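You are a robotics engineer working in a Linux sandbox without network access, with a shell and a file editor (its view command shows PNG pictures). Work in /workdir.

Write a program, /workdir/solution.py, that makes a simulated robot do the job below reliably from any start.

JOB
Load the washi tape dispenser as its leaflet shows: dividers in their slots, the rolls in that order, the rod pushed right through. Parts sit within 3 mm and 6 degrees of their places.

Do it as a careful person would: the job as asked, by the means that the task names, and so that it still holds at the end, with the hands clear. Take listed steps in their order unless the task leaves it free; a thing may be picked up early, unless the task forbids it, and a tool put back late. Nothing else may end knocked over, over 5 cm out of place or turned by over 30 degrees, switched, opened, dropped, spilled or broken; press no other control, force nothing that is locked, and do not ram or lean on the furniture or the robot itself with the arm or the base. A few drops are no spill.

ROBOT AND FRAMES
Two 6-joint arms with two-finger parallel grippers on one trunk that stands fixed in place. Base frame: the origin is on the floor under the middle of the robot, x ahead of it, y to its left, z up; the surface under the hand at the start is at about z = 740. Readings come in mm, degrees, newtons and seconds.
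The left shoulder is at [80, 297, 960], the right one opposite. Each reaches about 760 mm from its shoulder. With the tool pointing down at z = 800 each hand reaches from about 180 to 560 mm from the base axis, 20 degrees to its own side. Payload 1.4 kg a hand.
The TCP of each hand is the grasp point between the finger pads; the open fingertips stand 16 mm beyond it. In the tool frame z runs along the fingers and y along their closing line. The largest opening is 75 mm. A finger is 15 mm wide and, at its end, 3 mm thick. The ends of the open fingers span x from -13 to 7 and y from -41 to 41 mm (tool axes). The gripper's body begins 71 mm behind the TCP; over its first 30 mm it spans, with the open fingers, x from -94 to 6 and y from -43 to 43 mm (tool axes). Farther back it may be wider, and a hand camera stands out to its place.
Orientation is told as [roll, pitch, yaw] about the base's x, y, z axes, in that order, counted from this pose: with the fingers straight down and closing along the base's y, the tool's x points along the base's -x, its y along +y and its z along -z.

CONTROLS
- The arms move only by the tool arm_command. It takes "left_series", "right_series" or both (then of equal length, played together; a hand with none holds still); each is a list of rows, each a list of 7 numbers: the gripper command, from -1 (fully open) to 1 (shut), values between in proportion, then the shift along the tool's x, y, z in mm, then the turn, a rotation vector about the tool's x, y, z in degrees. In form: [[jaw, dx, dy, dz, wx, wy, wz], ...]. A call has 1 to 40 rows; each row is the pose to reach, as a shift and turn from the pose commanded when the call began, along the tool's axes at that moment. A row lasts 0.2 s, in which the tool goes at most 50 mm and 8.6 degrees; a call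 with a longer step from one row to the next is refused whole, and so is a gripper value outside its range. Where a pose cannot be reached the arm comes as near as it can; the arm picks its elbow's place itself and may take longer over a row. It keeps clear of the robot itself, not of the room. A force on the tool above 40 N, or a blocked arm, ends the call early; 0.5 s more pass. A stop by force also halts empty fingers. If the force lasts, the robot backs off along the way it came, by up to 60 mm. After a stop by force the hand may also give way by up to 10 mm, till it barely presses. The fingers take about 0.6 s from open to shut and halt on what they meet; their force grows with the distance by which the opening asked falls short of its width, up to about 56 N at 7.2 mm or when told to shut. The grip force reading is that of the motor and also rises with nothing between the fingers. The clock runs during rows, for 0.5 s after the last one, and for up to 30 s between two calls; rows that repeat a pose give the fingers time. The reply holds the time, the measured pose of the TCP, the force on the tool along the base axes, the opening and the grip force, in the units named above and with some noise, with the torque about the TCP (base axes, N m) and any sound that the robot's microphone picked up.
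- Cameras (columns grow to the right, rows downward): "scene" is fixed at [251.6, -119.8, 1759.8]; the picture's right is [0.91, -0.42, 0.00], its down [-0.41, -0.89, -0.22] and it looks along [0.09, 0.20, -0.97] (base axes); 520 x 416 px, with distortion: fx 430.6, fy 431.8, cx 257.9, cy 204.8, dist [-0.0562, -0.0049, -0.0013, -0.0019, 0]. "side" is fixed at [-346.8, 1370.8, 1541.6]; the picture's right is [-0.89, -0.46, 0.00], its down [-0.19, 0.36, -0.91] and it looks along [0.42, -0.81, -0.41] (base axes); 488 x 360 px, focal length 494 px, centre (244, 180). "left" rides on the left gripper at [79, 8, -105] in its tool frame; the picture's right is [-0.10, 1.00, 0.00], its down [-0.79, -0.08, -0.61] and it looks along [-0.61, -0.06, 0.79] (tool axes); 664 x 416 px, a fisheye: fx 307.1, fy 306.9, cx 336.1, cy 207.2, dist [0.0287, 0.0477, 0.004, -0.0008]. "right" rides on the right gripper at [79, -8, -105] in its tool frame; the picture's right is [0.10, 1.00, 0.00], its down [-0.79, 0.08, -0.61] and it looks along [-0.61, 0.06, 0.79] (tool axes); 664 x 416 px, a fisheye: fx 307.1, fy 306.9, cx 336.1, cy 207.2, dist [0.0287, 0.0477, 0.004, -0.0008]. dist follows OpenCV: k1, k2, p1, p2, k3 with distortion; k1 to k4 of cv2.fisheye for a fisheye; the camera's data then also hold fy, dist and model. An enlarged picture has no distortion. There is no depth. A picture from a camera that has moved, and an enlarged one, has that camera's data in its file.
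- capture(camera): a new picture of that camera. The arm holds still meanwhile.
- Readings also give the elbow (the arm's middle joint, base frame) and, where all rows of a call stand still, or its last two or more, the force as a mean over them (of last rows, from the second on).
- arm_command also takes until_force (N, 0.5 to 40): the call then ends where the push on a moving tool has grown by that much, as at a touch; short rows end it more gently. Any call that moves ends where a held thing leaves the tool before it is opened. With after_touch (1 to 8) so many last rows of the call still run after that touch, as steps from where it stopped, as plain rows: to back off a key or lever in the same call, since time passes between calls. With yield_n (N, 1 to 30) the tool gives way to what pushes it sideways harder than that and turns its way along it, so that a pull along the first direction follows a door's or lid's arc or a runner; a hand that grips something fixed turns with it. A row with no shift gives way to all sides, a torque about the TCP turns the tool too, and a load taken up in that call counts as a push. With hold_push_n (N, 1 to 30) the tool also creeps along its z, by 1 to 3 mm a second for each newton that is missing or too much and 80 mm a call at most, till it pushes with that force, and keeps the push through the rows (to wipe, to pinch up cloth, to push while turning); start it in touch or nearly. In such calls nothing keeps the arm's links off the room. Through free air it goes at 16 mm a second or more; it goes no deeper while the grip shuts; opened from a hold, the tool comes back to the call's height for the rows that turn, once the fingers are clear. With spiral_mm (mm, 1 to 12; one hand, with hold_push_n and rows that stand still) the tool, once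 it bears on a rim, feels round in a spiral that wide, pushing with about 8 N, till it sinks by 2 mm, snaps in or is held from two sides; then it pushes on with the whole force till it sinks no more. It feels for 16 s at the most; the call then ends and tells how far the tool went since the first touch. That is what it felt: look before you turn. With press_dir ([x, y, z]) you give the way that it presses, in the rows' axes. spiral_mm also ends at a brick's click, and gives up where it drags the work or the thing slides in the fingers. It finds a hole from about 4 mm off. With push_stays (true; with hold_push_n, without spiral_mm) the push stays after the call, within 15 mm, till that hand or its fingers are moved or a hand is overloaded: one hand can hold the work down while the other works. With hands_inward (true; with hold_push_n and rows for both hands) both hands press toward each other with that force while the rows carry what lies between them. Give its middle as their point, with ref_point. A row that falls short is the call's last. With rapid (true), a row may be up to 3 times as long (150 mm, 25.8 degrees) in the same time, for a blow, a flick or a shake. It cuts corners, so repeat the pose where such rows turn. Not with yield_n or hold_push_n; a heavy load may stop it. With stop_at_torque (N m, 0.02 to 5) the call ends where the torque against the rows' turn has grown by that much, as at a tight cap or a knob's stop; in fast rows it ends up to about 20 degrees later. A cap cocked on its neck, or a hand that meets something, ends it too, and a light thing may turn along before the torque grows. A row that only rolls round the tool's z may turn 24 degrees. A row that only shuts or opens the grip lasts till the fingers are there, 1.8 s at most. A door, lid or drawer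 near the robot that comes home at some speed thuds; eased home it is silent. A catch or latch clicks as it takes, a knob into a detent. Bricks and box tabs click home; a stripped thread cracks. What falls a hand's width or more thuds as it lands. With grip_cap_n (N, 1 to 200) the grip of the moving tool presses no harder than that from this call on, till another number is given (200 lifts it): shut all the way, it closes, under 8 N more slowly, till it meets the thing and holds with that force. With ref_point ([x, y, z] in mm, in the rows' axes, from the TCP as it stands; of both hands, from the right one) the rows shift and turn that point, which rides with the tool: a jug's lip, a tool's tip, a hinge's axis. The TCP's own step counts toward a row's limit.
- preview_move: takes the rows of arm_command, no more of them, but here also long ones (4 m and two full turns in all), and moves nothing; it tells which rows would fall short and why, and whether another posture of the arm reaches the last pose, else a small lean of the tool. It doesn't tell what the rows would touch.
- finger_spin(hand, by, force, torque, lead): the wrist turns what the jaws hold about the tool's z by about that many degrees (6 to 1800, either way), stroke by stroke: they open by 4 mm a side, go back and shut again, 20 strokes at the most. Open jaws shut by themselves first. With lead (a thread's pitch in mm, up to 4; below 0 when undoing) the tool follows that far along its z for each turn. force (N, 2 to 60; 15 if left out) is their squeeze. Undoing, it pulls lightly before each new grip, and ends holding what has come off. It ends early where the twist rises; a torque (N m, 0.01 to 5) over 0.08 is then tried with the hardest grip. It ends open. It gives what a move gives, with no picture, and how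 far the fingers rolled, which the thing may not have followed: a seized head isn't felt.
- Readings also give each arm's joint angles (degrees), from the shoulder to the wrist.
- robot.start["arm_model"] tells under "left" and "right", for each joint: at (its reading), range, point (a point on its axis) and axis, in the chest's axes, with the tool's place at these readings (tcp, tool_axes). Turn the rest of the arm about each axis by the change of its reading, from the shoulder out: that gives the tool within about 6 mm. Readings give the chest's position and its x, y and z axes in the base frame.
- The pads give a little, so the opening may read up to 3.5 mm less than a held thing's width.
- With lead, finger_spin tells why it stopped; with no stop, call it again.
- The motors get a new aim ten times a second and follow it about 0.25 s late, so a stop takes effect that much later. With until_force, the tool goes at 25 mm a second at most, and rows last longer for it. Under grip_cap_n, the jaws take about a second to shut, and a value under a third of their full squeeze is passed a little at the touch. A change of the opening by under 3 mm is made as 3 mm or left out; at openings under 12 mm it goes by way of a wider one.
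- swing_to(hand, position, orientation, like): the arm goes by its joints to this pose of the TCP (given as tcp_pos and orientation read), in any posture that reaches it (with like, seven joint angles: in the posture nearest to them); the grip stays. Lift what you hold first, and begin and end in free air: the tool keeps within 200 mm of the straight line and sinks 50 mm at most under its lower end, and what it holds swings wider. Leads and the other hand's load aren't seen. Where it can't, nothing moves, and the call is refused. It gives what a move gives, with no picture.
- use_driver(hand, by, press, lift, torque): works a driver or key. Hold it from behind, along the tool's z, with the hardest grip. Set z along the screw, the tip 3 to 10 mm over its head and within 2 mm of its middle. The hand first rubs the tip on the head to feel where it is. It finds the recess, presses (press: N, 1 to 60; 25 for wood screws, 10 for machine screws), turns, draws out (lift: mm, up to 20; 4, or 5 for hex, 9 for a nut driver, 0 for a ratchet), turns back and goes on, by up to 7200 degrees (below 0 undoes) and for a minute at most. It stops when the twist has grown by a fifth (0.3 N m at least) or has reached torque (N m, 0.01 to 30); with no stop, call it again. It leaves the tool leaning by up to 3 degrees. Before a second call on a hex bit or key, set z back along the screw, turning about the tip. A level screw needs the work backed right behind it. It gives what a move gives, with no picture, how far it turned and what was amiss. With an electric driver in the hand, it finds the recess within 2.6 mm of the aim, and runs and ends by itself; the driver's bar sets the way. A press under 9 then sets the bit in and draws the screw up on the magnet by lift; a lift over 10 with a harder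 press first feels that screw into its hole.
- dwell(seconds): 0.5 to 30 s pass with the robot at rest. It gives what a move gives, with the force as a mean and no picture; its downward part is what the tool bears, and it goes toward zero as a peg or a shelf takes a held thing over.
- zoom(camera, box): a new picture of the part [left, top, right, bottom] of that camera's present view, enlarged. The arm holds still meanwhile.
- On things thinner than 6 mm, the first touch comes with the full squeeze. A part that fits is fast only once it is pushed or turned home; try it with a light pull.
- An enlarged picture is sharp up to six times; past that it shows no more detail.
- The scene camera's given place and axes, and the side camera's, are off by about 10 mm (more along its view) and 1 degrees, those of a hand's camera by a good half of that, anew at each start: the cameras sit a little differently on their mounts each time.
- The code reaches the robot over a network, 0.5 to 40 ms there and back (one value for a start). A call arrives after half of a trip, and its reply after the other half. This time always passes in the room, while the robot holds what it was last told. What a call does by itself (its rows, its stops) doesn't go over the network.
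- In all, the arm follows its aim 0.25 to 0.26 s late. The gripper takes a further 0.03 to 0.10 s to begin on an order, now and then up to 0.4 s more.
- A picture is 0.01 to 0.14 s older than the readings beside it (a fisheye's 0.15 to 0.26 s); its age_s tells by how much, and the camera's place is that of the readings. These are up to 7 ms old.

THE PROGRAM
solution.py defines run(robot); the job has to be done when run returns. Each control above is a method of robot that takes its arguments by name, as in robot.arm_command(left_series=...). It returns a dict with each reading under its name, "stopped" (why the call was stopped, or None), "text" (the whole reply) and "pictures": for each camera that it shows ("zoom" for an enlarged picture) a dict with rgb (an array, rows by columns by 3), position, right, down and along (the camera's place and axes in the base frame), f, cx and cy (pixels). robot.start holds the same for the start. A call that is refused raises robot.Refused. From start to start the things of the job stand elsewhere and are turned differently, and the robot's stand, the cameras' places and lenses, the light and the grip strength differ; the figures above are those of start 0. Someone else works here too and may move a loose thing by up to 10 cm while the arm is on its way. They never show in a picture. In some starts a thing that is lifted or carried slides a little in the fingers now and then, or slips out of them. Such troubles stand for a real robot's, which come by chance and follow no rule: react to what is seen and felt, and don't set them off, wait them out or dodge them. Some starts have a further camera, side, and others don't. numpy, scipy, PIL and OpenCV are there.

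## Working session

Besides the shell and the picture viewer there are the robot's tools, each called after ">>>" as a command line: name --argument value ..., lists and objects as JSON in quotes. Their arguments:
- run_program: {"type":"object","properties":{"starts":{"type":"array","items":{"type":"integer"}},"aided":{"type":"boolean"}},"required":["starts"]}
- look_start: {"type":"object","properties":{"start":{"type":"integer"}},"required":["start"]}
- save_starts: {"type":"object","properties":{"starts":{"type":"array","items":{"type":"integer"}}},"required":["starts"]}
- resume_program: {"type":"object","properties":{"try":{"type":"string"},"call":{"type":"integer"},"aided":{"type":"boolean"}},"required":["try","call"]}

Start 0 reads:
time_s: 0.0
left_tcp_pos: [334.5, 257.2, 1008.5]
left_orientation: [0.1, -0.2, -0.1]
left_contact_force: [-0.1, 0.5, 0.4]
left_ft_torque: [0.0, -0.03, -0.02]
left_width: 75.0
left_grip_force: 0.1
left_joint angles: [7.7, 11.0, 0.0, 86.0, 82.8, 90.1, 7.6]
left_elbow: [130.1, 291.1, 1219.0]
right_tcp_pos: [265.8, -64.8, 974.6]
right_orientation: [0.1, -0.1, 0.2]
right_contact_force: [0.4, 0.1, 0.4]
right_ft_torque: [-0.02, 0.02, 0.01]
right_width: 75.0
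right_grip_force: 0.0
right_joint angles: [43.3, 15.4, 0.0, 88.3, 76.2, 90.0, 43.1]
right_elbow: [126.1, -238.0, 1215.0]
chest position: [0.1, -0.2, 959.9]
chest axes: [[1.0, 0.0004, 0.0], [-0.0004, 1.0, 0.0], [0.0, 0.0, 1.0]]
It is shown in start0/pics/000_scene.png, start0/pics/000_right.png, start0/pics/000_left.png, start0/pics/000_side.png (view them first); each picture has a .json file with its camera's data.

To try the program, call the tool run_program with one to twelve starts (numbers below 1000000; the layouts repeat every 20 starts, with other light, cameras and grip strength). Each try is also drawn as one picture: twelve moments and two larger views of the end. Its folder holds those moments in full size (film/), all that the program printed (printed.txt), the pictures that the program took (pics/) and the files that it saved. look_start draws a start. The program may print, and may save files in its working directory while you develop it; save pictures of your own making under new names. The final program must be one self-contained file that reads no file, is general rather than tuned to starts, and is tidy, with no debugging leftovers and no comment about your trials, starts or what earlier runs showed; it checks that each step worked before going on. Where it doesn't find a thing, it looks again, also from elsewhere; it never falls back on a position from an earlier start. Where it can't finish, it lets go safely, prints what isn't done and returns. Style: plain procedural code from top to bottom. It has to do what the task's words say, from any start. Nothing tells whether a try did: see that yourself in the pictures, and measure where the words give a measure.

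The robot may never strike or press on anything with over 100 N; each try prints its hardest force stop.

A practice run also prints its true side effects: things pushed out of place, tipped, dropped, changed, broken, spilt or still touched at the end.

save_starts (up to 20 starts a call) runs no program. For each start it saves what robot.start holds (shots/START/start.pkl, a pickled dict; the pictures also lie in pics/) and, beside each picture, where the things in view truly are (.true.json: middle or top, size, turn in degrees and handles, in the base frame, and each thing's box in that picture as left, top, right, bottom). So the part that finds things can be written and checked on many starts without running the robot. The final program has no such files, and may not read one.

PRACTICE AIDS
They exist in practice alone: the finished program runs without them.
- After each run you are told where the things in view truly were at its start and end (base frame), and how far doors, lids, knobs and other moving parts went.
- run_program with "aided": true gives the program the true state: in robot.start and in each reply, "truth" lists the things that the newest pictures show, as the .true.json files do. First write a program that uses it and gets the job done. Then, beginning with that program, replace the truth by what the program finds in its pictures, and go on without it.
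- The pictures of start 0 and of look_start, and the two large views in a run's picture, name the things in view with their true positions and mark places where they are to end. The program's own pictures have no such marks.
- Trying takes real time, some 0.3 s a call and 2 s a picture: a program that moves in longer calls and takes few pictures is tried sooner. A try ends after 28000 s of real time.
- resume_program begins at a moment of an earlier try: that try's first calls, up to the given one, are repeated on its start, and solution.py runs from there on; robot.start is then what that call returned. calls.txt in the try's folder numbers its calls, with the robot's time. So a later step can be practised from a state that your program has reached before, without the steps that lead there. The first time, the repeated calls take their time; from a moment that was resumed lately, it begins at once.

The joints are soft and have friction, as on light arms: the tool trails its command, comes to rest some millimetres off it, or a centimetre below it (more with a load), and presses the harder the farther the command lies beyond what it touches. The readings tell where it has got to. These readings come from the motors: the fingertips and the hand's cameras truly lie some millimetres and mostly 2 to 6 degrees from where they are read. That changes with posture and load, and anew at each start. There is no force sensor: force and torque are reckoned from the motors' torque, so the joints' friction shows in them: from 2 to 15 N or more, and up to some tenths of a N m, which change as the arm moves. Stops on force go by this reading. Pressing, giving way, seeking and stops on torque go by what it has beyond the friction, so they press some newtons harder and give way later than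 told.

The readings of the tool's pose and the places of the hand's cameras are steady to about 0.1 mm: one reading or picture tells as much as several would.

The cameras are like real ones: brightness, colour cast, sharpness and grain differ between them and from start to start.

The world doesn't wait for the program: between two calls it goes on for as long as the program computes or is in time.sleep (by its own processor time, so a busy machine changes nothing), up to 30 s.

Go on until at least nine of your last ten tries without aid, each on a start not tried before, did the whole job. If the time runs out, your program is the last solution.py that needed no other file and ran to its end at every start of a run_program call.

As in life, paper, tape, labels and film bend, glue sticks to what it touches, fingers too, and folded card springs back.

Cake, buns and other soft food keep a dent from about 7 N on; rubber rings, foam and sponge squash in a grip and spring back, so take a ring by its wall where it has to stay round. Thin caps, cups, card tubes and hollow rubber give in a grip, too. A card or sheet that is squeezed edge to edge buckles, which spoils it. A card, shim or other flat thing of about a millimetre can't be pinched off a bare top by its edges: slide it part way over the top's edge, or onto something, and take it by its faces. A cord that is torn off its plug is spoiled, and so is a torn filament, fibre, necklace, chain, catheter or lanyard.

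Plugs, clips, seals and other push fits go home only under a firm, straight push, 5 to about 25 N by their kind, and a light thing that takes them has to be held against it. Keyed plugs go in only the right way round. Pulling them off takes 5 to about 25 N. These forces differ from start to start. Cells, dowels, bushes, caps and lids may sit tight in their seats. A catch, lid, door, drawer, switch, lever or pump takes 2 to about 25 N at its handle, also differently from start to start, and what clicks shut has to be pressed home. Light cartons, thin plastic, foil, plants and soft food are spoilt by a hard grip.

```bash
cd /workdir; ls -laR . | head -50; for f in start0/pics/*.json; do echo $f; cat $f; echo; done; nproc; free -g; python3 -c "import numpy, scipy, cv2, PIL, sys; print(sys.version, numpy.__version__, scipy.__version__, cv2.__version__, PIL.__version__)"; pip list 2>/dev/null
```

```text
.:
total 16
drwxr-xr-x  4 agent agent 4096 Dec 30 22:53 .
drwxr-xr-x 22 root  root  4096 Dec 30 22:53 ..
drwxr-xr-x  2 agent agent 4096 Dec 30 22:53 pics
drwxr-xr-x  3 agent agent 4096 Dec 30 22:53 start0

./pics:
total 8
drwxr-xr-x 2 agent agent 4096 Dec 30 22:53 .
drwxr-xr-x 4 agent agent 4096 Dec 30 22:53 ..

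./start0:
total 12
drwxr-xr-x 3 agent agent 4096 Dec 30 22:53 .
drwxr-xr-x 4 agent agent 4096 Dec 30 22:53 ..
drwxr-xr-x 2 agent agent 4096 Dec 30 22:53 pics

./start0/pics:
total 1304
drwxr-xr-x 2 agent agent   4096 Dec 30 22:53 .
drwxr-xr-x 3 agent agent   4096 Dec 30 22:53 ..
-rw-r--r-- 1 agent agent    272 Jan  1  1970 000_left.json
-rw-r--r-- 1 agent agent 321223 Jan  1  1970 000_left.png
-rw-r--r-- 1 agent agent    270 Jan  1  1970 000_right.json
-rw-r--r-- 1 agent agent 373814 Jan  1  1970 000_right.png
-rw-r--r-- 1 agent agent    278 Jan  1  1970 000_scene.json
-rw-r--r-- 1 agent agent 344341 Jan  1  1970 000_scene.png
-rw-r--r-- 1 agent agent    197 Jan  1  1970 000_side.json
-rw-r--r-- 1 agent agent 258623 Jan  1  1970 000_side.png
start0/pics/000_left.json
{"position": [256.3, 264.5, 1113.0], "right": [0.1002, 0.9949, 0.0006], "down": [0.7848, -0.0794, 0.6147], "along": [0.6117, -0.0611, -0.7888], "f": 307.1, "cx": 336.1, "cy": 207.2, "fy": 306.9, "dist": [0.0287, 0.0477, 0.004, -0.0008], "model": "fisheye", "age_s": 0.181}
start0/pics/000_right.json
{"position": [186.4, -74.0, 1080.6], "right": [-0.0992, 0.9951, 0.0006], "down": [0.7852, 0.0779, 0.6143], "along": [0.6113, 0.0615, -0.789], "f": 307.1, "cx": 336.1, "cy": 207.2, "fy": 306.9, "dist": [0.0287, 0.0477, 0.004, -0.0008], "model": "fisheye", "age_s": 0.226}
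start0/pics/000_scene.json
{"position": [251.6, -119.8, 1759.8], "right": [0.9092, -0.4164, 0.0], "down": [-0.4057, -0.8859, -0.2248], "along": [0.0936, 0.2043, -0.9744], "f": 430.6, "cx": 257.9, "cy": 204.8, "fy": 431.8, "dist": [-0.0562, -0.0049, -0.0013, -0.0019, 0], "model": "radial", "age_s": 0.094}
start0/pics/000_side.json
{"position": [-346.8, 1370.8, 1541.6], "right": [-0.8879, -0.46, 0.0], "down": [-0.1889, 0.3646, -0.9118], "along": [0.4194, -0.8096, -0.4106], "f": 494.5, "cx": 244.0, "cy": 180.0, "age_s": 0.084}
2
               total        used        free      shared  buff/cache   available
Mem:               3           0           3           0           0           3
Swap:              0           0           0
3.13.15 (main, Aug  5 2026, 12:25:43) [GCC 15.3.0] 2.3.5 1.16.1 4.12.0 12.3.0
```

View /workdir/start0/pics/000_scene.png

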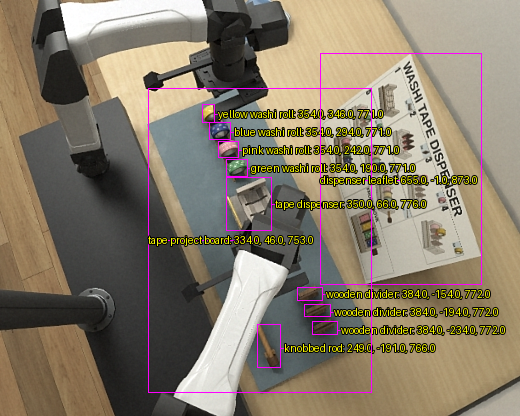

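View /workdir/start0/pics/000_right.png

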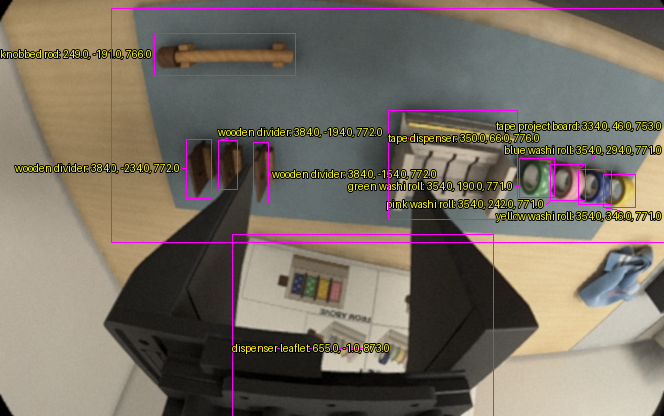

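View /workdir/start0/pics/000_left.png

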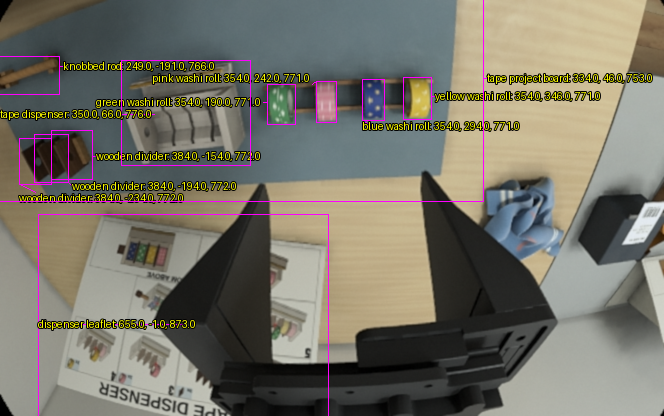

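View /workdir/start0/pics/000_side.png

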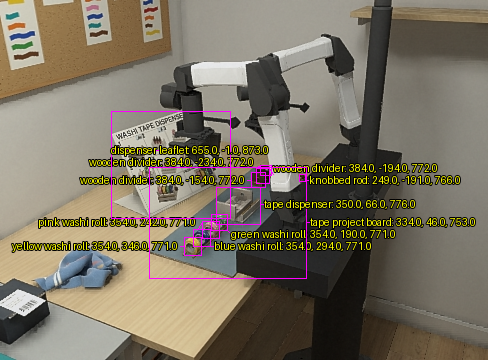

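>>> save_starts --starts '[0,1,2,3,4,5,6,7,8,9,10,11,12,13,14,15,16,17,18,19]'

```text
shots/0: start.pkl, pics/000_scene.true.json, pics/000_right.true.json, pics/000_left.true.json, pics/000_side.true.json
shots/1: start.pkl, pics/000_scene.true.json, pics/000_right.true.json, pics/000_left.true.json, pics/000_side.true.json
shots/2: start.pkl, pics/000_scene.true.json, pics/000_right.true.json, pics/000_left.true.json, pics/000_side.true.json
shots/3: start.pkl, pics/000_scene.true.json, pics/000_right.true.json, pics/000_left.true.json, pics/000_side.true.json
shots/4: start.pkl, pics/000_scene.true.json, pics/000_right.true.json, pics/000_left.true.json, pics/000_side.true.json
shots/5: start.pkl, pics/000_scene.true.json, pics/000_right.true.json, pics/000_left.true.json, pics/000_side.true.json
shots/6: start.pkl, pics/000_scene.true.json, pics/000_right.true.json, pics/000_left.true.json, pics/000_side.true.json
shots/7: start.pkl, pics/000_scene.true.json, pics/000_right.true.json, pics/000_left.true.json, pics/000_side.true.json
shots/8: start.pkl, pics/000_scene.true.json, pics/000_right.true.json, pics/000_left.true.json, pics/000_side.true.json
shots/9: start.pkl, pics/000_scene.true.json, pics/000_right.true.json, pics/000_left.true.json, pics/000_side.true.json
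shots/10: start.pkl, pics/000_scene.true.json, pics/000_right.true.json, pics/000_left.true.json, pics/000_side.true.json
shots/11: start.pkl, pics/000_scene.true.json, pics/000_right.true.json, pics/000_left.true.json, pics/000_side.true.json
shots/12: start.pkl, pics/000_scene.true.json, pics/000_right.true.json, pics/000_left.true.json, pics/000_side.true.json
shots/13: start.pkl, pics/000_scene.true.json, pics/000_right.true.json, pics/000_left.true.json, pics/000_side.true.json
shots/14: start.pkl, pics/000_scene.true.json, pics/000_right.true.json, pics/000_left.true.json, pics/000_side.true.json
shots/15: start.pkl, pics/000_scene.true.json, pics/000_right.true.json, pics/000_left.true.json, pics/000_side.true.json
shots/16: start.pkl, pics/000_scene.true.json, pics/000_right.true.json, pics/000_left.true.json, pics/000_side.true.json
shots/17: start.pkl, pics/000_scene.true.json, pics/000_right.true.json, pics/000_left.true.json, pics/000_side.true.json
shots/18: start.pkl, pics/000_scene.true.json, pics/000_right.true.json, pics/000_left.true.json, pics/000_side.true.json
shots/19: start.pkl, pics/000_scene.true.json, pics/000_right.true.json, pics/000_left.true.json, pics/000_side.true.json
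```

```bash
cd /workdir; ls shots/0 shots/0/pics; cat shots/0/pics/000_scene.true.json; echo; python3 -c "
import pickle
d=pickle.load(open('shots/0/start.pkl','rb'))
for k,v in d.items():
    if k=='pictures':
        for c,p in v.items(): print(c,{kk:(vv.shape if hasattr(vv,'shape') and kk=='rgb' else vv) for kk,vv in p.items()})
    else: print(k,':',v)
"
```

```text
shots/0:
pics
start.pkl

shots/0/pics:
000_left.json
000_left.png
000_left.true.json
000_right.json
000_right.png
000_right.true.json
000_scene.json
000_scene.png
000_scene.true.json
000_side.json
000_side.png
000_side.true.json
{"time_s": 0.0, "things": [{"name": "wooden divider", "centre": [384.0, -154.0, 772.0], "size": [4.0, 56.0, 48.0], "yaw": -90.0, "tilt": 0, "foot_top_z": [748.0, 796.0], "box": [297, 287, 322, 300]}, {"name": "wooden divider", "centre": [384.0, -194.0, 772.0], "size": [4.0, 56.0, 48.0], "yaw": -90.0, "tilt": 0, "foot_top_z": [748.0, 796.0], "box": [304, 304, 330, 316]}, {"name": "wooden divider", "centre": [384.0, -234.0, 772.0], "size": [4.0, 56.0, 48.0], "yaw": -90.0, "tilt": 0, "foot_top_z": [748.0, 796.0], "box": [312, 321, 337, 334]}, {"name": "pink washi roll", "centre": [354.0, 242.0, 771.0], "size": [46.0, 46.0, 20.0], "yaw": 0.0, "tilt": 90, "foot_top_z": [748.0, 794.0], "box": [218, 141, 238, 157]}, {"name": "yellow washi roll", "centre": [354.0, 346.0, 771.0], "size": [46.0, 46.0, 20.0], "yaw": 0.0, "tilt": 90, "foot_top_z": [748.0, 794.0], "box": [202, 104, 214, 122]}, {"name": "green washi roll", "centre": [354.0, 190.0, 771.0], "size": [46.0, 46.0, 20.0], "yaw": 0.0, "tilt": 90, "foot_top_z": [748.0, 794.0], "box": [226, 159, 247, 176]}, {"name": "blue washi roll", "centre": [354.0, 294.0, 771.0], "size": [46.0, 46.0, 20.0], "yaw": 0.0, "tilt": 90, "foot_top_z": [748.0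, 794.0], "box": [209, 122, 230, 139]}, {"name": "knobbed rod", "centre": [249.0, -191.0, 766.0], "size": [24.0, 24.0, 145.0], "yaw": 1.0, "tilt": 90, "foot_top_z": [754.0, 778.0], "box": [257, 324, 280, 367]}, {"name": "tape project board", "centre": [334.0, 46.0, 753.0], "size": [700.0, 280.0, 26.0], "yaw": -90.0, "tilt": 0, "foot_top_z": [740.0, 766.0], "box": [148, 88, 371, 392]}, {"name": "tape dispenser", "centre": [350.0, 66.0, 776.0], "size": [130.0, 100.0, 56.0], "yaw": -90.0, "tilt": 0, "foot_top_z": [748.0, 804.0], "box": [226, 177, 271, 230]}, {"name": "dispenser leaflet", "centre": [655.0, -1.0, 873.0], "size": [420.0, 193.0, 265.0], "yaw": -101.0, "tilt": 0, "foot_top_z": [740.0, 1005.0], "box": [320, 53, 481, 284]}]}
stopped : None
text : time_s: 0.0
left_tcp_pos: [334.5, 257.2, 1008.5]
left_orientation: [0.1, -0.2, -0.1]
left_contact_force: [-0.1, 0.5, 0.4]
left_ft_torque: [0.0, -0.03, -0.02]
left_width: 75.0
left_grip_force: 0.1
left_joint angles: [7.7, 11.0, 0.0, 86.0, 82.8, 90.1, 7.6]
left_elbow: [130.1, 291.1, 1219.0]
right_tcp_pos: [265.8, -64.8, 974.6]
right_orientation: [0.1, -0.1, 0.2]
right_contact_force: [0.4, 0.1, 0.4]
right_ft_torque: [-0.02, 0.02, 0.01]
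right_width: 75.0
right_grip_force: 0.0
right_joint angles: [43.3, 15.4, 0.0, 88.3, 76.2, 90.0, 43.1]
right_elbow: [126.1, -238.0, 1215.0]
chest position: [0.1, -0.2, 959.9]
chest axes: [[1.0, 0.0004, 0.0], [-0.0004, 1.0, 0.0], [0.0, 0.0, 1.0]]
time_s : 0.0
left_tcp_pos : [334.5, 257.2, 1008.5]
left_orientation : [0.1, -0.2, -0.1]
left_contact_force : [-0.1, 0.5, 0.4]
left_ft_torque : [0.0, -0.03, -0.02]
left_width : 75.0
left_grip_force : 0.1
left_joint angles : [7.7, 11.0, 0.0, 86.0, 82.8, 90.1, 7.6]
left_elbow : [130.1, 291.1, 1219.0]
right_tcp_pos : [265.8, -64.8, 974.6]
right_orientation : [0.1, -0.1, 0.2]
right_contact_force : [0.4, 0.1, 0.4]
right_ft_torque : [-0.02, 0.02, 0.01]
right_width : 75.0
right_grip_force : 0.0
right_joint angles : [43.3, 15.4, 0.0, 88.3, 76.2, 90.0, 43.1]
right_elbow : [126.1, -238.0, 1215.0]
chest position : [0.1, -0.2, 959.9]
chest axes : [[1.0, 0.0004, 0.0], [-0.0004, 1.0, 0.0], [0.0, 0.0, 1.0]]
scene {'position': array([ 251.6, -119.8, 1759.8]), 'right': array([ 0.9092, -0.4164,  0.    ]), 'down': array([-0.4057, -0.8859, -0.2248]), 'along': array([ 0.0936,  0.2043, -0.9744]), 'f': 430.6, 'cx': 257.9, 'cy': 204.8, 'fy': 431.8, 'dist': array([-0.0562, -0.0049, -0.0013, -0.0019,  0.    ]), 'model': 'radial', 'age_s': 0.094, 'rgb': (416, 520, 3)}
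right {'position': array([ 186.4,  -74. , 1080.6]), 'right': array([-9.920e-02,  9.951e-01,  6.000e-04]), 'down': array([0.7852, 0.0779, 0.6143]), 'along': array([ 0.6113,  0.0615, -0.789 ]), 'f': 307.1, 'cx': 336.1, 'cy': 207.2, 'fy': 306.9, 'dist': array([ 0.0287,  0.0477,  0.004 , -0.0008]), 'model': 'fisheye', 'age_s': 0.226, 'rgb': (416, 664, 3)}
left {'position': array([ 256.3,  264.5, 1113. ]), 'right': array([1.002e-01, 9.949e-01, 6.000e-04]), 'down': array([ 0.7848, -0.0794,  0.6147]), 'along': array([ 0.6117, -0.0611, -0.7888]), 'f': 307.1, 'cx': 336.1, 'cy': 207.2, 'fy': 306.9, 'dist': array([ 0.0287,  0.0477,  0.004 , -0.0008]), 'model': 'fisheye', 'age_s': 0.181, 'rgb': (416, 664, 3)}
side {'position': array([-346.8, 1370.8, 1541.6]), 'right': array([-0.8879, -0.46  ,  0.    ]), 'down': array([-0.1889,  0.3646, -0.9118]), 'along': array([ 0.4194, -0.8096, -0.4106]), 'f': 494.5, 'cx': 244.0, 'cy': 180.0, 'age_s': 0.084, 'rgb': (360, 488, 3)}
arm_model : {'left': {'at': [7.72, 11.03, 0.0, 85.98, 82.83, 90.09, 7.63], 'range': [[-148.0, 173.0], [-88.0, 118.0], [0.0, 0.0], [2.0, 175.0], [-88.0, 88.0], [2.0, 178.0], [-118.0, 118.0]], 'point': [[60.0, 300.0, -40.9], [79.8, 297.3, 0.0], [79.8, 297.3, 0.0], [129.9, 290.5, 259.1], [378.1, 256.9, 288.7], [417.5, 251.5, 214.8], [378.4, 256.9, 179.4]], 'axis': [[0.0, 0.0, -1.0], [0.1343, 0.9909, 0.0], [0.0, 0.0, 0.0], [0.1343, 0.9909, 0.0], [0.1343, 0.9909, 0.0], [0.9909, -0.1343, 0.0027], [-0.0029, -0.0012, 1.0]], 'slides': [False, False, False, False, False, False, False], 'tcp': [334.8, 257.1, 48.3], 'tool_axes': [[-1.0, 0.0015, -0.0029], [0.0015, 1.0, 0.0012], [0.0029, 0.0012, -1.0]]}, 'right': {'at': [43.28, 15.38, 0.0, 88.29, 76.16, 90.02, 43.1], 'range': [[-148.0, 173.0], [-88.0, 118.0], [0.0, 0.0], [2.0, 175.0],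 [-88.0, 88.0], [2.0, 178.0], [-118.0, 118.0]], 'point': [[60.0, -300.0, -40.9], [74.5, -286.3, 0.0], [74.5, -286.3, 0.0], [125.5, -238.3, 254.5], [309.1, -65.4, 255.0], [338.1, -38.1, 181.1], [309.4, -65.1, 145.7]], 'axis': [[0.0, 0.0, 1.0], [-0.6856, 0.728, 0.0], [0.0, 0.0, 0.0], [-0.6856, 0.728, 0.0], [-0.6856, 0.728, 0.0], [-0.728, -0.6856, -0.0031], [0.0025, 0.0019, -1.0]], 'slides': [False, False, False, False, False, False, False], 'tcp': [265.7, -65.0, 14.6], 'tool_axes': [[-1.0, -0.0031, -0.0025], [-0.0031, 1.0, 0.0019], [0.0025, 0.0019, -1.0]]}}
```

```bash
cd /workdir; python3 -c "
import json,pickle
for s in range(20):
    th={}
    for c in ['scene','left','right','side']:
        try: t=json.load(open(f'shots/{s}/pics/000_{c}.true.json'))
        except: continue
        for x in t['things']:
            th[(x['name'],tuple(x['centre']))]=x
    d=pickle.load(open(f'shots/{s}/start.pkl','rb'))
    print('=====',s,list(d['pictures']), d['left_tcp_pos'],d['right_tcp_pos'],d['chest position'], d['pictures']['scene']['position'], d['pictures']['scene']['rgb'].shape, d['pictures']['left']['rgb'].shape)
    for k,x in sorted(th.items()):
        print('   ',x['name'],x['centre'],x['size'],x['yaw'],x['tilt'],x['foot_top_z'])
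"
```

```text
===== 0 ['scene', 'right', 'left', 'side'] [334.5, 257.2, 1008.5] [265.8, -64.8, 974.6] [0.1, -0.2, 959.9] [ 251.6 -119.8 1759.8] (416, 520, 3) (416, 664, 3)
    blue washi roll [354.0, 294.0, 771.0] [46.0, 46.0, 20.0] 0.0 90 [748.0, 794.0]
    dispenser leaflet [655.0, -1.0, 873.0] [420.0, 193.0, 265.0] -101.0 0 [740.0, 1005.0]
    green washi roll [354.0, 190.0, 771.0] [46.0, 46.0, 20.0] 0.0 90 [748.0, 794.0]
    knobbed rod [249.0, -191.0, 766.0] [24.0, 24.0, 145.0] 1.0 90 [754.0, 778.0]
    pink washi roll [354.0, 242.0, 771.0] [46.0, 46.0, 20.0] 0.0 90 [748.0, 794.0]
    tape dispenser [350.0, 66.0, 776.0] [130.0, 100.0, 56.0] -90.0 0 [748.0, 804.0]
    tape project board [334.0, 46.0, 753.0] [700.0, 280.0, 26.0] -90.0 0 [740.0, 766.0]
    wooden divider [384.0, -234.0, 772.0] [4.0, 56.0, 48.0] -90.0 0 [748.0, 796.0]
    wooden divider [384.0, -194.0, 772.0] [4.0, 56.0, 48.0] -90.0 0 [748.0, 796.0]
    wooden divider [384.0, -154.0, 772.0] [4.0, 56.0, 48.0] -90.0 0 [748.0, 796.0]
    yellow washi roll [354.0, 346.0, 771.0] [46.0, 46.0, 20.0] 0.0 90 [748.0, 794.0]
===== 1 ['scene', 'right', 'left', 'side'] [308.4, 126.7, 974.8] [299.9, -144.5, 1016.6] [-0.1, 0.1, 959.9] [ 531.1 -187.7 1714.9] (416, 520, 3) (416, 664, 3)
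    blue washi roll [404.0, 244.0, 771.0] [46.0, 46.0, 20.0] 0.0 90 [748.0, 794.0]
    dispenser leaflet [663.0, 2.0, 873.0] [420.0, 193.0, 265.0] -93.0 0 [740.0, 1005.0]
    green washi roll [404.0, 140.0, 771.0] [46.0, 46.0, 20.0] 0.0 90 [748.0, 794.0]
    knobbed rod [299.0, -241.0, 766.0] [24.0, 24.0, 145.0] 1.0 90 [754.0, 778.0]
    pink washi roll [404.0, 192.0, 771.0] [46.0, 46.0, 20.0] 0.0 90 [748.0, 794.0]
    tape dispenser [400.0, 16.0, 776.0] [130.0, 100.0, 56.0] -90.0 0 [748.0, 804.0]
    tape project board [384.0, -4.0, 753.0] [700.0, 280.0, 26.0] -90.0 0 [740.0, 766.0]
    wooden divider [434.0, -284.0, 772.0] [4.0, 56.0, 48.0] -90.0 0 [748.0, 796.0]
    wooden divider [434.0, -244.0, 772.0] [4.0, 56.0, 48.0] -90.0 0 [748.0, 796.0]
    wooden divider [434.0, -204.0, 772.0] [4.0, 56.0, 48.0] -90.0 0 [748.0, 796.0]
    yellow washi roll [404.0, 296.0, 771.0] [46.0, 46.0, 20.0] 0.0 90 [748.0, 794.0]
===== 2 ['scene', 'right', 'left', 'side'] [324.5, 224.4, 974.9] [279.0, -431.9, 972.8] [0.0, -0.1, 959.9] [ 710.3  121.8 1782. ] (416, 520, 3) (416, 664, 3)
    blue washi roll [454.0, 294.0, 771.0] [46.0, 46.0, 20.0] 0.0 90 [748.0, 794.0]
    green washi roll [454.0, 190.0, 771.0] [46.0, 46.0, 20.0] 0.0 90 [748.0, 794.0]
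    knobbed rod [349.0, -191.0, 766.0] [24.0, 24.0, 145.0] 1.0 90 [754.0, 778.0]
    pink washi roll [454.0, 242.0, 771.0] [46.0, 46.0, 20.0] 0.0 90 [748.0, 794.0]
    tape dispenser [450.0, 66.0, 776.0] [130.0, 100.0, 56.0] -90.0 0 [748.0, 804.0]
    tape project board [434.0, 46.0, 753.0] [700.0, 280.0, 26.0] -90.0 0 [740.0, 766.0]
    wooden divider [484.0, -234.0, 772.0] [4.0, 56.0, 48.0] -90.0 0 [748.0, 796.0]
    wooden divider [484.0, -194.0, 772.0] [4.0, 56.0, 48.0] -90.0 0 [748.0, 796.0]
    wooden divider [484.0, -154.0, 772.0] [4.0, 56.0, 48.0] -90.0 0 [748.0, 796.0]
    yellow washi roll [454.0, 346.0, 771.0] [46.0, 46.0, 20.0] 0.0 90 [748.0, 794.0]
===== 3 ['scene', 'right', 'left', 'side'] [270.5, 41.7, 974.6] [306.5, -248.5, 1027.7] [0.2, -0.1, 960.2] [ 568.4 -230.9 1739.6] (416, 520, 3) (416, 664, 3)
    blue washi roll [354.0, 144.0, 771.0] [46.0, 46.0, 20.0] 0.0 90 [748.0, 794.0]
    dispenser leaflet [662.0, -58.0, 873.0] [420.0, 193.0, 265.0] -99.0 0 [740.0, 1005.0]
    green washi roll [354.0, 40.0, 771.0] [46.0, 46.0, 20.0] 0.0 90 [748.0, 794.0]
    knobbed rod [249.0, -341.0, 766.0] [24.0, 24.0, 145.0] 1.0 90 [754.0, 778.0]
    pink washi roll [354.0, 92.0, 771.0] [46.0, 46.0, 20.0] 0.0 90 [748.0, 794.0]
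    tape dispenser [350.0, -84.0, 776.0] [130.0, 100.0, 56.0] -90.0 0 [748.0, 804.0]
    tape project board [334.0, -104.0, 753.0] [700.0, 280.0, 26.0] -90.0 0 [740.0, 766.0]
    wooden divider [384.0, -384.0, 772.0] [4.0, 56.0, 48.0] -90.0 0 [748.0, 796.0]
    wooden divider [384.0, -344.0, 772.0] [4.0, 56.0, 48.0] -90.0 0 [748.0, 796.0]
    wooden divider [384.0, -304.0, 772.0] [4.0, 56.0, 48.0] -90.0 0 [748.0, 796.0]
    yellow washi roll [354.0, 196.0, 771.0] [46.0, 46.0, 20.0] 0.0 90 [748.0, 794.0]
===== 4 ['scene', 'right', 'left', 'side'] [308.7, 129.8, 975.0] [248.8, -111.4, 1023.1] [0.0, 0.0, 960.1] [ 734.9  -40.4 2031.2] (416, 520, 3) (416, 664, 3)
    blue washi roll [354.0, 194.0, 771.0] [46.0, 46.0, 20.0] 0.0 90 [748.0, 794.0]
    dispenser leaflet [621.0, -9.0, 873.0] [420.0, 193.0, 265.0] -94.0 0 [740.0, 1005.0]
    green washi roll [354.0, 90.0, 771.0] [46.0, 46.0, 20.0] 0.0 90 [748.0, 794.0]
    knobbed rod [249.0, -291.0, 766.0] [24.0, 24.0, 145.0] 1.0 90 [754.0, 778.0]
    pink washi roll [354.0, 142.0, 771.0] [46.0, 46.0, 20.0] 0.0 90 [748.0, 794.0]
    tape dispenser [350.0, -34.0, 776.0] [130.0, 100.0, 56.0] -90.0 0 [748.0, 804.0]
    tape project board [334.0, -54.0, 753.0] [700.0, 280.0, 26.0] -90.0 0 [740.0, 766.0]
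    wooden divider [384.0, -334.0, 772.0] [4.0, 56.0, 48.0] -90.0 0 [748.0, 796.0]
    wooden divider [384.0, -294.0, 772.0] [4.0, 56.0, 48.0] -90.0 0 [748.0, 796.0]
    wooden divider [384.0, -254.0, 772.0] [4.0, 56.0, 48.0] -90.0 0 [748.0, 796.0]
    yellow washi roll [354.0, 246.0, 771.0] [46.0, 46.0, 20.0] 0.0 90 [748.0, 794.0]
===== 5 ['scene', 'right', 'left', 'side'] [345.0, 192.8, 974.5] [269.6, -42.7, 975.0] [0.0, 0.0, 959.9] [ 720.1  294.  2046.7] (416, 520, 3) (416, 664, 3)
    blue washi roll [354.0, 294.0, 771.0] [46.0, 46.0, 20.0] 0.0 90 [748.0, 794.0]
    dispenser leaflet [646.0, 178.0, 873.0] [420.0, 193.0, 265.0] -101.0 0 [740.0, 1005.0]
    green washi roll [354.0, 190.0, 771.0] [46.0, 46.0, 20.0] 0.0 90 [748.0, 794.0]
    knobbed rod [249.0, -191.0, 766.0] [24.0, 24.0, 145.0] 1.0 90 [754.0, 778.0]
    pink washi roll [354.0, 242.0, 771.0] [46.0, 46.0, 20.0] 0.0 90 [748.0, 794.0]
    tape dispenser [350.0, 66.0, 776.0] [130.0, 100.0, 56.0] -90.0 0 [748.0, 804.0]
    tape project board [334.0, 46.0, 753.0] [700.0, 280.0, 26.0] -90.0 0 [740.0, 766.0]
    wooden divider [384.0, -234.0, 772.0] [4.0, 56.0, 48.0] -90.0 0 [748.0, 796.0]
    wooden divider [384.0, -194.0, 772.0] [4.0, 56.0, 48.0] -90.0 0 [748.0, 796.0]
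    wooden divider [384.0, -154.0, 772.0] [4.0, 56.0, 48.0] -90.0 0 [748.0, 796.0]
    yellow washi roll [354.0, 346.0, 771.0] [46.0, 46.0, 20.0] 0.0 90 [748.0, 794.0]
===== 6 ['scene', 'right', 'left', 'side'] [295.3, 156.1, 974.9] [311.2, -120.6, 975.0] [0.1, 0.1, 959.9] [ 622.3  -74.4 1707.8] (416, 520, 3) (416, 664, 3)
    blue washi roll [404.0, 244.0, 771.0] [46.0, 46.0, 20.0] 0.0 90 [748.0, 794.0]
    dispenser leaflet [654.0, 28.0, 873.0] [420.0, 193.0, 265.0] -94.0 0 [740.0, 1005.0]
    green washi roll [404.0, 140.0, 771.0] [46.0, 46.0, 20.0] 0.0 90 [748.0, 794.0]
    knobbed rod [299.0, -241.0, 766.0] [24.0, 24.0, 145.0] 1.0 90 [754.0, 778.0]
    pink washi roll [404.0, 192.0, 771.0] [46.0, 46.0, 20.0] 0.0 90 [748.0, 794.0]
    tape dispenser [400.0, 16.0, 776.0] [130.0, 100.0, 56.0] -90.0 0 [748.0, 804.0]
    tape project board [384.0, -4.0, 753.0] [700.0, 280.0, 26.0] -90.0 0 [740.0, 766.0]
    wooden divider [434.0, -284.0, 772.0] [4.0, 56.0, 48.0] -90.0 0 [748.0, 796.0]
    wooden divider [434.0, -244.0, 772.0] [4.0, 56.0, 48.0] -90.0 0 [748.0, 796.0]
    wooden divider [434.0, -204.0, 772.0] [4.0, 56.0, 48.0] -90.0 0 [748.0, 796.0]
    yellow washi roll [404.0, 296.0, 771.0] [46.0, 46.0, 20.0] 0.0 90 [748.0, 794.0]
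===== 7 ['scene', 'right', 'left', 'side'] [257.8, 89.4, 1023.9] [283.4, -175.7, 1026.2] [0.1, -0.0, 960.1] [  26.1   -8.1 1475. ] (416, 520, 3) (416, 664, 3)
    blue washi roll [354.0, 194.0, 771.0] [46.0, 46.0, 20.0] 0.0 90 [748.0, 794.0]
    dispenser leaflet [658.0, -118.0, 873.0] [420.0, 193.0, 265.0] -77.0 0 [740.0, 1005.0]
    green washi roll [354.0, 90.0, 771.0] [46.0, 46.0, 20.0] 0.0 90 [748.0, 794.0]
    knobbed rod [249.0, -291.0, 766.0] [24.0, 24.0, 145.0] 1.0 90 [754.0, 778.0]
    pink washi roll [354.0, 142.0, 771.0] [46.0, 46.0, 20.0] 0.0 90 [748.0, 794.0]
    tape dispenser [350.0, -34.0, 776.0] [130.0, 100.0, 56.0] -90.0 0 [748.0, 804.0]
    tape project board [334.0, -54.0, 753.0] [700.0, 280.0, 26.0] -90.0 0 [740.0, 766.0]
    wooden divider [384.0, -334.0, 772.0] [4.0, 56.0, 48.0] -90.0 0 [748.0, 796.0]
    wooden divider [384.0, -294.0, 772.0] [4.0, 56.0, 48.0] -90.0 0 [748.0, 796.0]
    wooden divider [384.0, -254.0, 772.0] [4.0, 56.0, 48.0] -90.0 0 [748.0, 796.0]
    yellow washi roll [354.0, 246.0, 771.0] [46.0, 46.0, 20.0] 0.0 90 [748.0, 794.0]
===== 8 ['scene', 'right', 'left', 'side'] [287.8, 417.2, 971.3] [286.7, -170.9, 1028.3] [0.1, 0.0, 959.9] [ 336.8 -132.7 2166.3] (416, 520, 3) (416, 664, 3)
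    address label [587.0, 632.0, 815.0] [60.0, 90.0, 0.0] -90.0 0 [814.0, 816.0]
    blue washi roll [404.0, 144.0, 771.0] [46.0, 46.0, 20.0] 0.0 90 [748.0, 794.0]
    green washi roll [404.0, 40.0, 771.0] [46.0, 46.0, 20.0] 0.0 90 [748.0, 794.0]
    knobbed rod [299.0, -341.0, 766.0] [24.0, 24.0, 145.0] 1.0 90 [754.0, 778.0]
    label feeder [625.0, 632.0, 777.0] [120.0, 118.0, 75.0] -90.0 0 [740.0, 815.0]Traceback (most recent call last):
  File "<string>", line 13, in <module>
    print('   ',x['name'],x['centre'],x['size'],x['yaw'],x['tilt'],x['foot_top_z'])
                                      ~^^^^^^^^
KeyError: 'size'
```

```bash
cd /workdir; mkdir -p v; python3 -c "
import cv2, numpy as np
for k in range(2):
    ims=[cv2.resize(cv2.imread(f'shots/{s}/pics/000_scene.png'),(520,416)) for s in range(k*10,k*10+10)]
    ims+= [np.zeros_like(ims[0])]*2
    cv2.imwrite(f'v/scenes{k}.png',np.vstack([np.hstack(ims[i*4:i*4+4]) for i in range(3)]))
"
```

```text
(no output)
```

```bash
cd /workdir; python3 -c "
import json,pickle
for s in range(20):
    th={}
    for c in ['scene','left','right','side']:
        try: t=json.load(open(f'shots/{s}/pics/000_{c}.true.json'))
        except: continue
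        for x in t['things']:
            th[(x['name'],tuple(x.get('centre',[0])))]=x
    d=pickle.load(open(f'shots/{s}/start.pkl','rb'))
    print('==',s,len(d['pictures']), d['left_tcp_pos'],d['right_tcp_pos'], d['pictures']['scene']['position'], d['pictures']['scene']['f'],d['pictures']['left']['f'])
    for k,x in sorted(th.items()):
        if x['name'] in('tape dispenser','dispenser leaflet') or not any(w in x['name'] for w in ['washi','divider','knobbed','project']):
            print('   ',x['name'],x.get('centre'),x.get('size'),x.get('yaw'))
"
```

```text
== 0 4 [334.5, 257.2, 1008.5] [265.8, -64.8, 974.6] [ 251.6 -119.8 1759.8] 430.6 307.1
    dispenser leaflet [655.0, -1.0, 873.0] [420.0, 193.0, 265.0] -101.0
    tape dispenser [350.0, 66.0, 776.0] [130.0, 100.0, 56.0] -90.0
== 1 4 [308.4, 126.7, 974.8] [299.9, -144.5, 1016.6] [ 531.1 -187.7 1714.9] 445.9 307.1
    dispenser leaflet [663.0, 2.0, 873.0] [420.0, 193.0, 265.0] -93.0
    tape dispenser [400.0, 16.0, 776.0] [130.0, 100.0, 56.0] -90.0
== 2 4 [324.5, 224.4, 974.9] [279.0, -431.9, 972.8] [ 710.3  121.8 1782. ] 489.7 307.1
    tape dispenser [450.0, 66.0, 776.0] [130.0, 100.0, 56.0] -90.0
== 3 4 [270.5, 41.7, 974.6] [306.5, -248.5, 1027.7] [ 568.4 -230.9 1739.6] 465.3 307.1
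    dispenser leaflet [662.0, -58.0, 873.0] [420.0, 193.0, 265.0] -99.0
    tape dispenser [350.0, -84.0, 776.0] [130.0, 100.0, 56.0] -90.0
== 4 4 [308.7, 129.8, 975.0] [248.8, -111.4, 1023.1] [ 734.9  -40.4 2031.2] 528.7 307.1
    dispenser leaflet [621.0, -9.0, 873.0] [420.0, 193.0, 265.0] -94.0
    tape dispenser [350.0, -34.0, 776.0] [130.0, 100.0, 56.0] -90.0
== 5 4 [345.0, 192.8, 974.5] [269.6, -42.7, 975.0] [ 720.1  294.  2046.7] 528.7 307.1
    dispenser leaflet [646.0, 178.0, 873.0] [420.0, 193.0, 265.0] -101.0
    tape dispenser [350.0, 66.0, 776.0] [130.0, 100.0, 56.0] -90.0
== 6 4 [295.3, 156.1, 974.9] [311.2, -120.6, 975.0] [ 622.3  -74.4 1707.8] 495.7 307.1
    dispenser leaflet [654.0, 28.0, 873.0] [420.0, 193.0, 265.0] -94.0
    tape dispenser [400.0, 16.0, 776.0] [130.0, 100.0, 56.0] -90.0
== 7 4 [257.8, 89.4, 1023.9] [283.4, -175.7, 1026.2] [  26.1   -8.1 1475. ] 290.5 307.1
    dispenser leaflet [658.0, -118.0, 873.0] [420.0, 193.0, 265.0] -77.0
    tape dispenser [350.0, -34.0, 776.0] [130.0, 100.0, 56.0] -90.0
== 8 4 [287.8, 417.2, 971.3] [286.7, -170.9, 1028.3] [ 336.8 -132.7 2166.3] 470.2 307.1
    address label [587.0, 632.0, 815.0] [60.0, 90.0, 0.0] -90.0
    label feeder [625.0, 632.0, 777.0] [120.0, 118.0, 75.0] -90.0
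    painting cloth [611.0, 407.0, 760.0] None None
    tape dispenser [400.0, -84.0, 776.0] [130.0, 100.0, 56.0] -90.0
== 9 4 [334.9, 209.7, 974.7] [282.2, -435.7, 974.0] [ 580.7   24.7 1814.3] 409.5 307.1
    tape dispenser [450.0, 66.0, 776.0] [130.0, 100.0, 56.0] -90.0
== 10 4 [320.7, 92.2, 974.8] [307.5, -129.2, 974.7] [ 537.2   83.1 2128. ] 528.7 307.1
    dispenser leaflet [659.0, 31.0, 873.0] [420.0, 193.0, 265.0] -105.0
    tape dispenser [350.0, -34.0, 776.0] [130.0, 100.0, 56.0] -90.0
== 11 4 [342.0, 199.0, 974.4] [316.9, -104.9, 974.9] [ 772.8  208.6 2016. ] 528.7 307.1
    dispenser leaflet [627.0, 141.0, 873.0] [420.0, 193.0, 265.0] -96.0
    tape dispenser [350.0, 66.0, 776.0] [130.0, 100.0, 56.0] -90.0
== 12 4 [273.8, 447.3, 994.9] [298.4, -149.6, 974.8] [  65.  -137.9 2102.5] 528.7 307.1
    tape dispenser [450.0, -34.0, 776.0] [130.0, 100.0, 56.0] -90.0
== 13 4 [256.3, 466.9, 973.8] [266.7, -458.6, 972.7] [ 228.2   -4.2 1854.8] 376.9 307.1
== 14 4 [334.5, 210.8, 974.9] [281.1, -432.9, 975.0] [ 661.1  189.4 1772.8] 458.7 307.1
    dispenser leaflet [731.0, 153.0, 873.0] [420.0, 193.0, 265.0] -94.0
    tape dispenser [450.0, 66.0, 776.0] [130.0, 100.0, 56.0] -90.0
== 15 4 [318.7, 234.0, 974.8] [269.6, -46.3, 1003.3] [-489.9 1598.  2002.1] 528.7 307.1
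    dispenser leaflet [648.0, 142.0, 873.0] [420.0, 193.0, 265.0] -85.0
    tape dispenser [350.0, 66.0, 776.0] [130.0, 100.0, 56.0] -90.0
== 16 4 [301.2, 254.8, 974.4] [271.4, -29.8, 975.1] [  18.2    8.8 1468.6] 253.0 307.1
    dispenser leaflet [644.0, 177.0, 873.0] [420.0, 193.0, 265.0] -76.0
    tape dispenser [350.0, 116.0, 776.0] [130.0, 100.0, 56.0] -90.0
== 17 4 [296.3, 153.6, 1010.2] [313.0, -114.5, 975.6] [  25.7   -5.3 1474.3] 296.0 307.1
    dispenser leaflet [673.0, -108.0, 873.0] [420.0, 193.0, 265.0] -80.0
    tape dispenser [400.0, 16.0, 776.0] [130.0, 100.0, 56.0] -90.0
== 18 4 [235.9, 486.9, 970.7] [279.5, -431.7, 972.3] [ 334.9   56.2 1860.3] 388.4 307.1
== 19 4 [272.8, 445.1, 1025.7] [248.9, -480.0, 974.8] [ 333.4  -82.5 1870.2] 362.5 307.1
```

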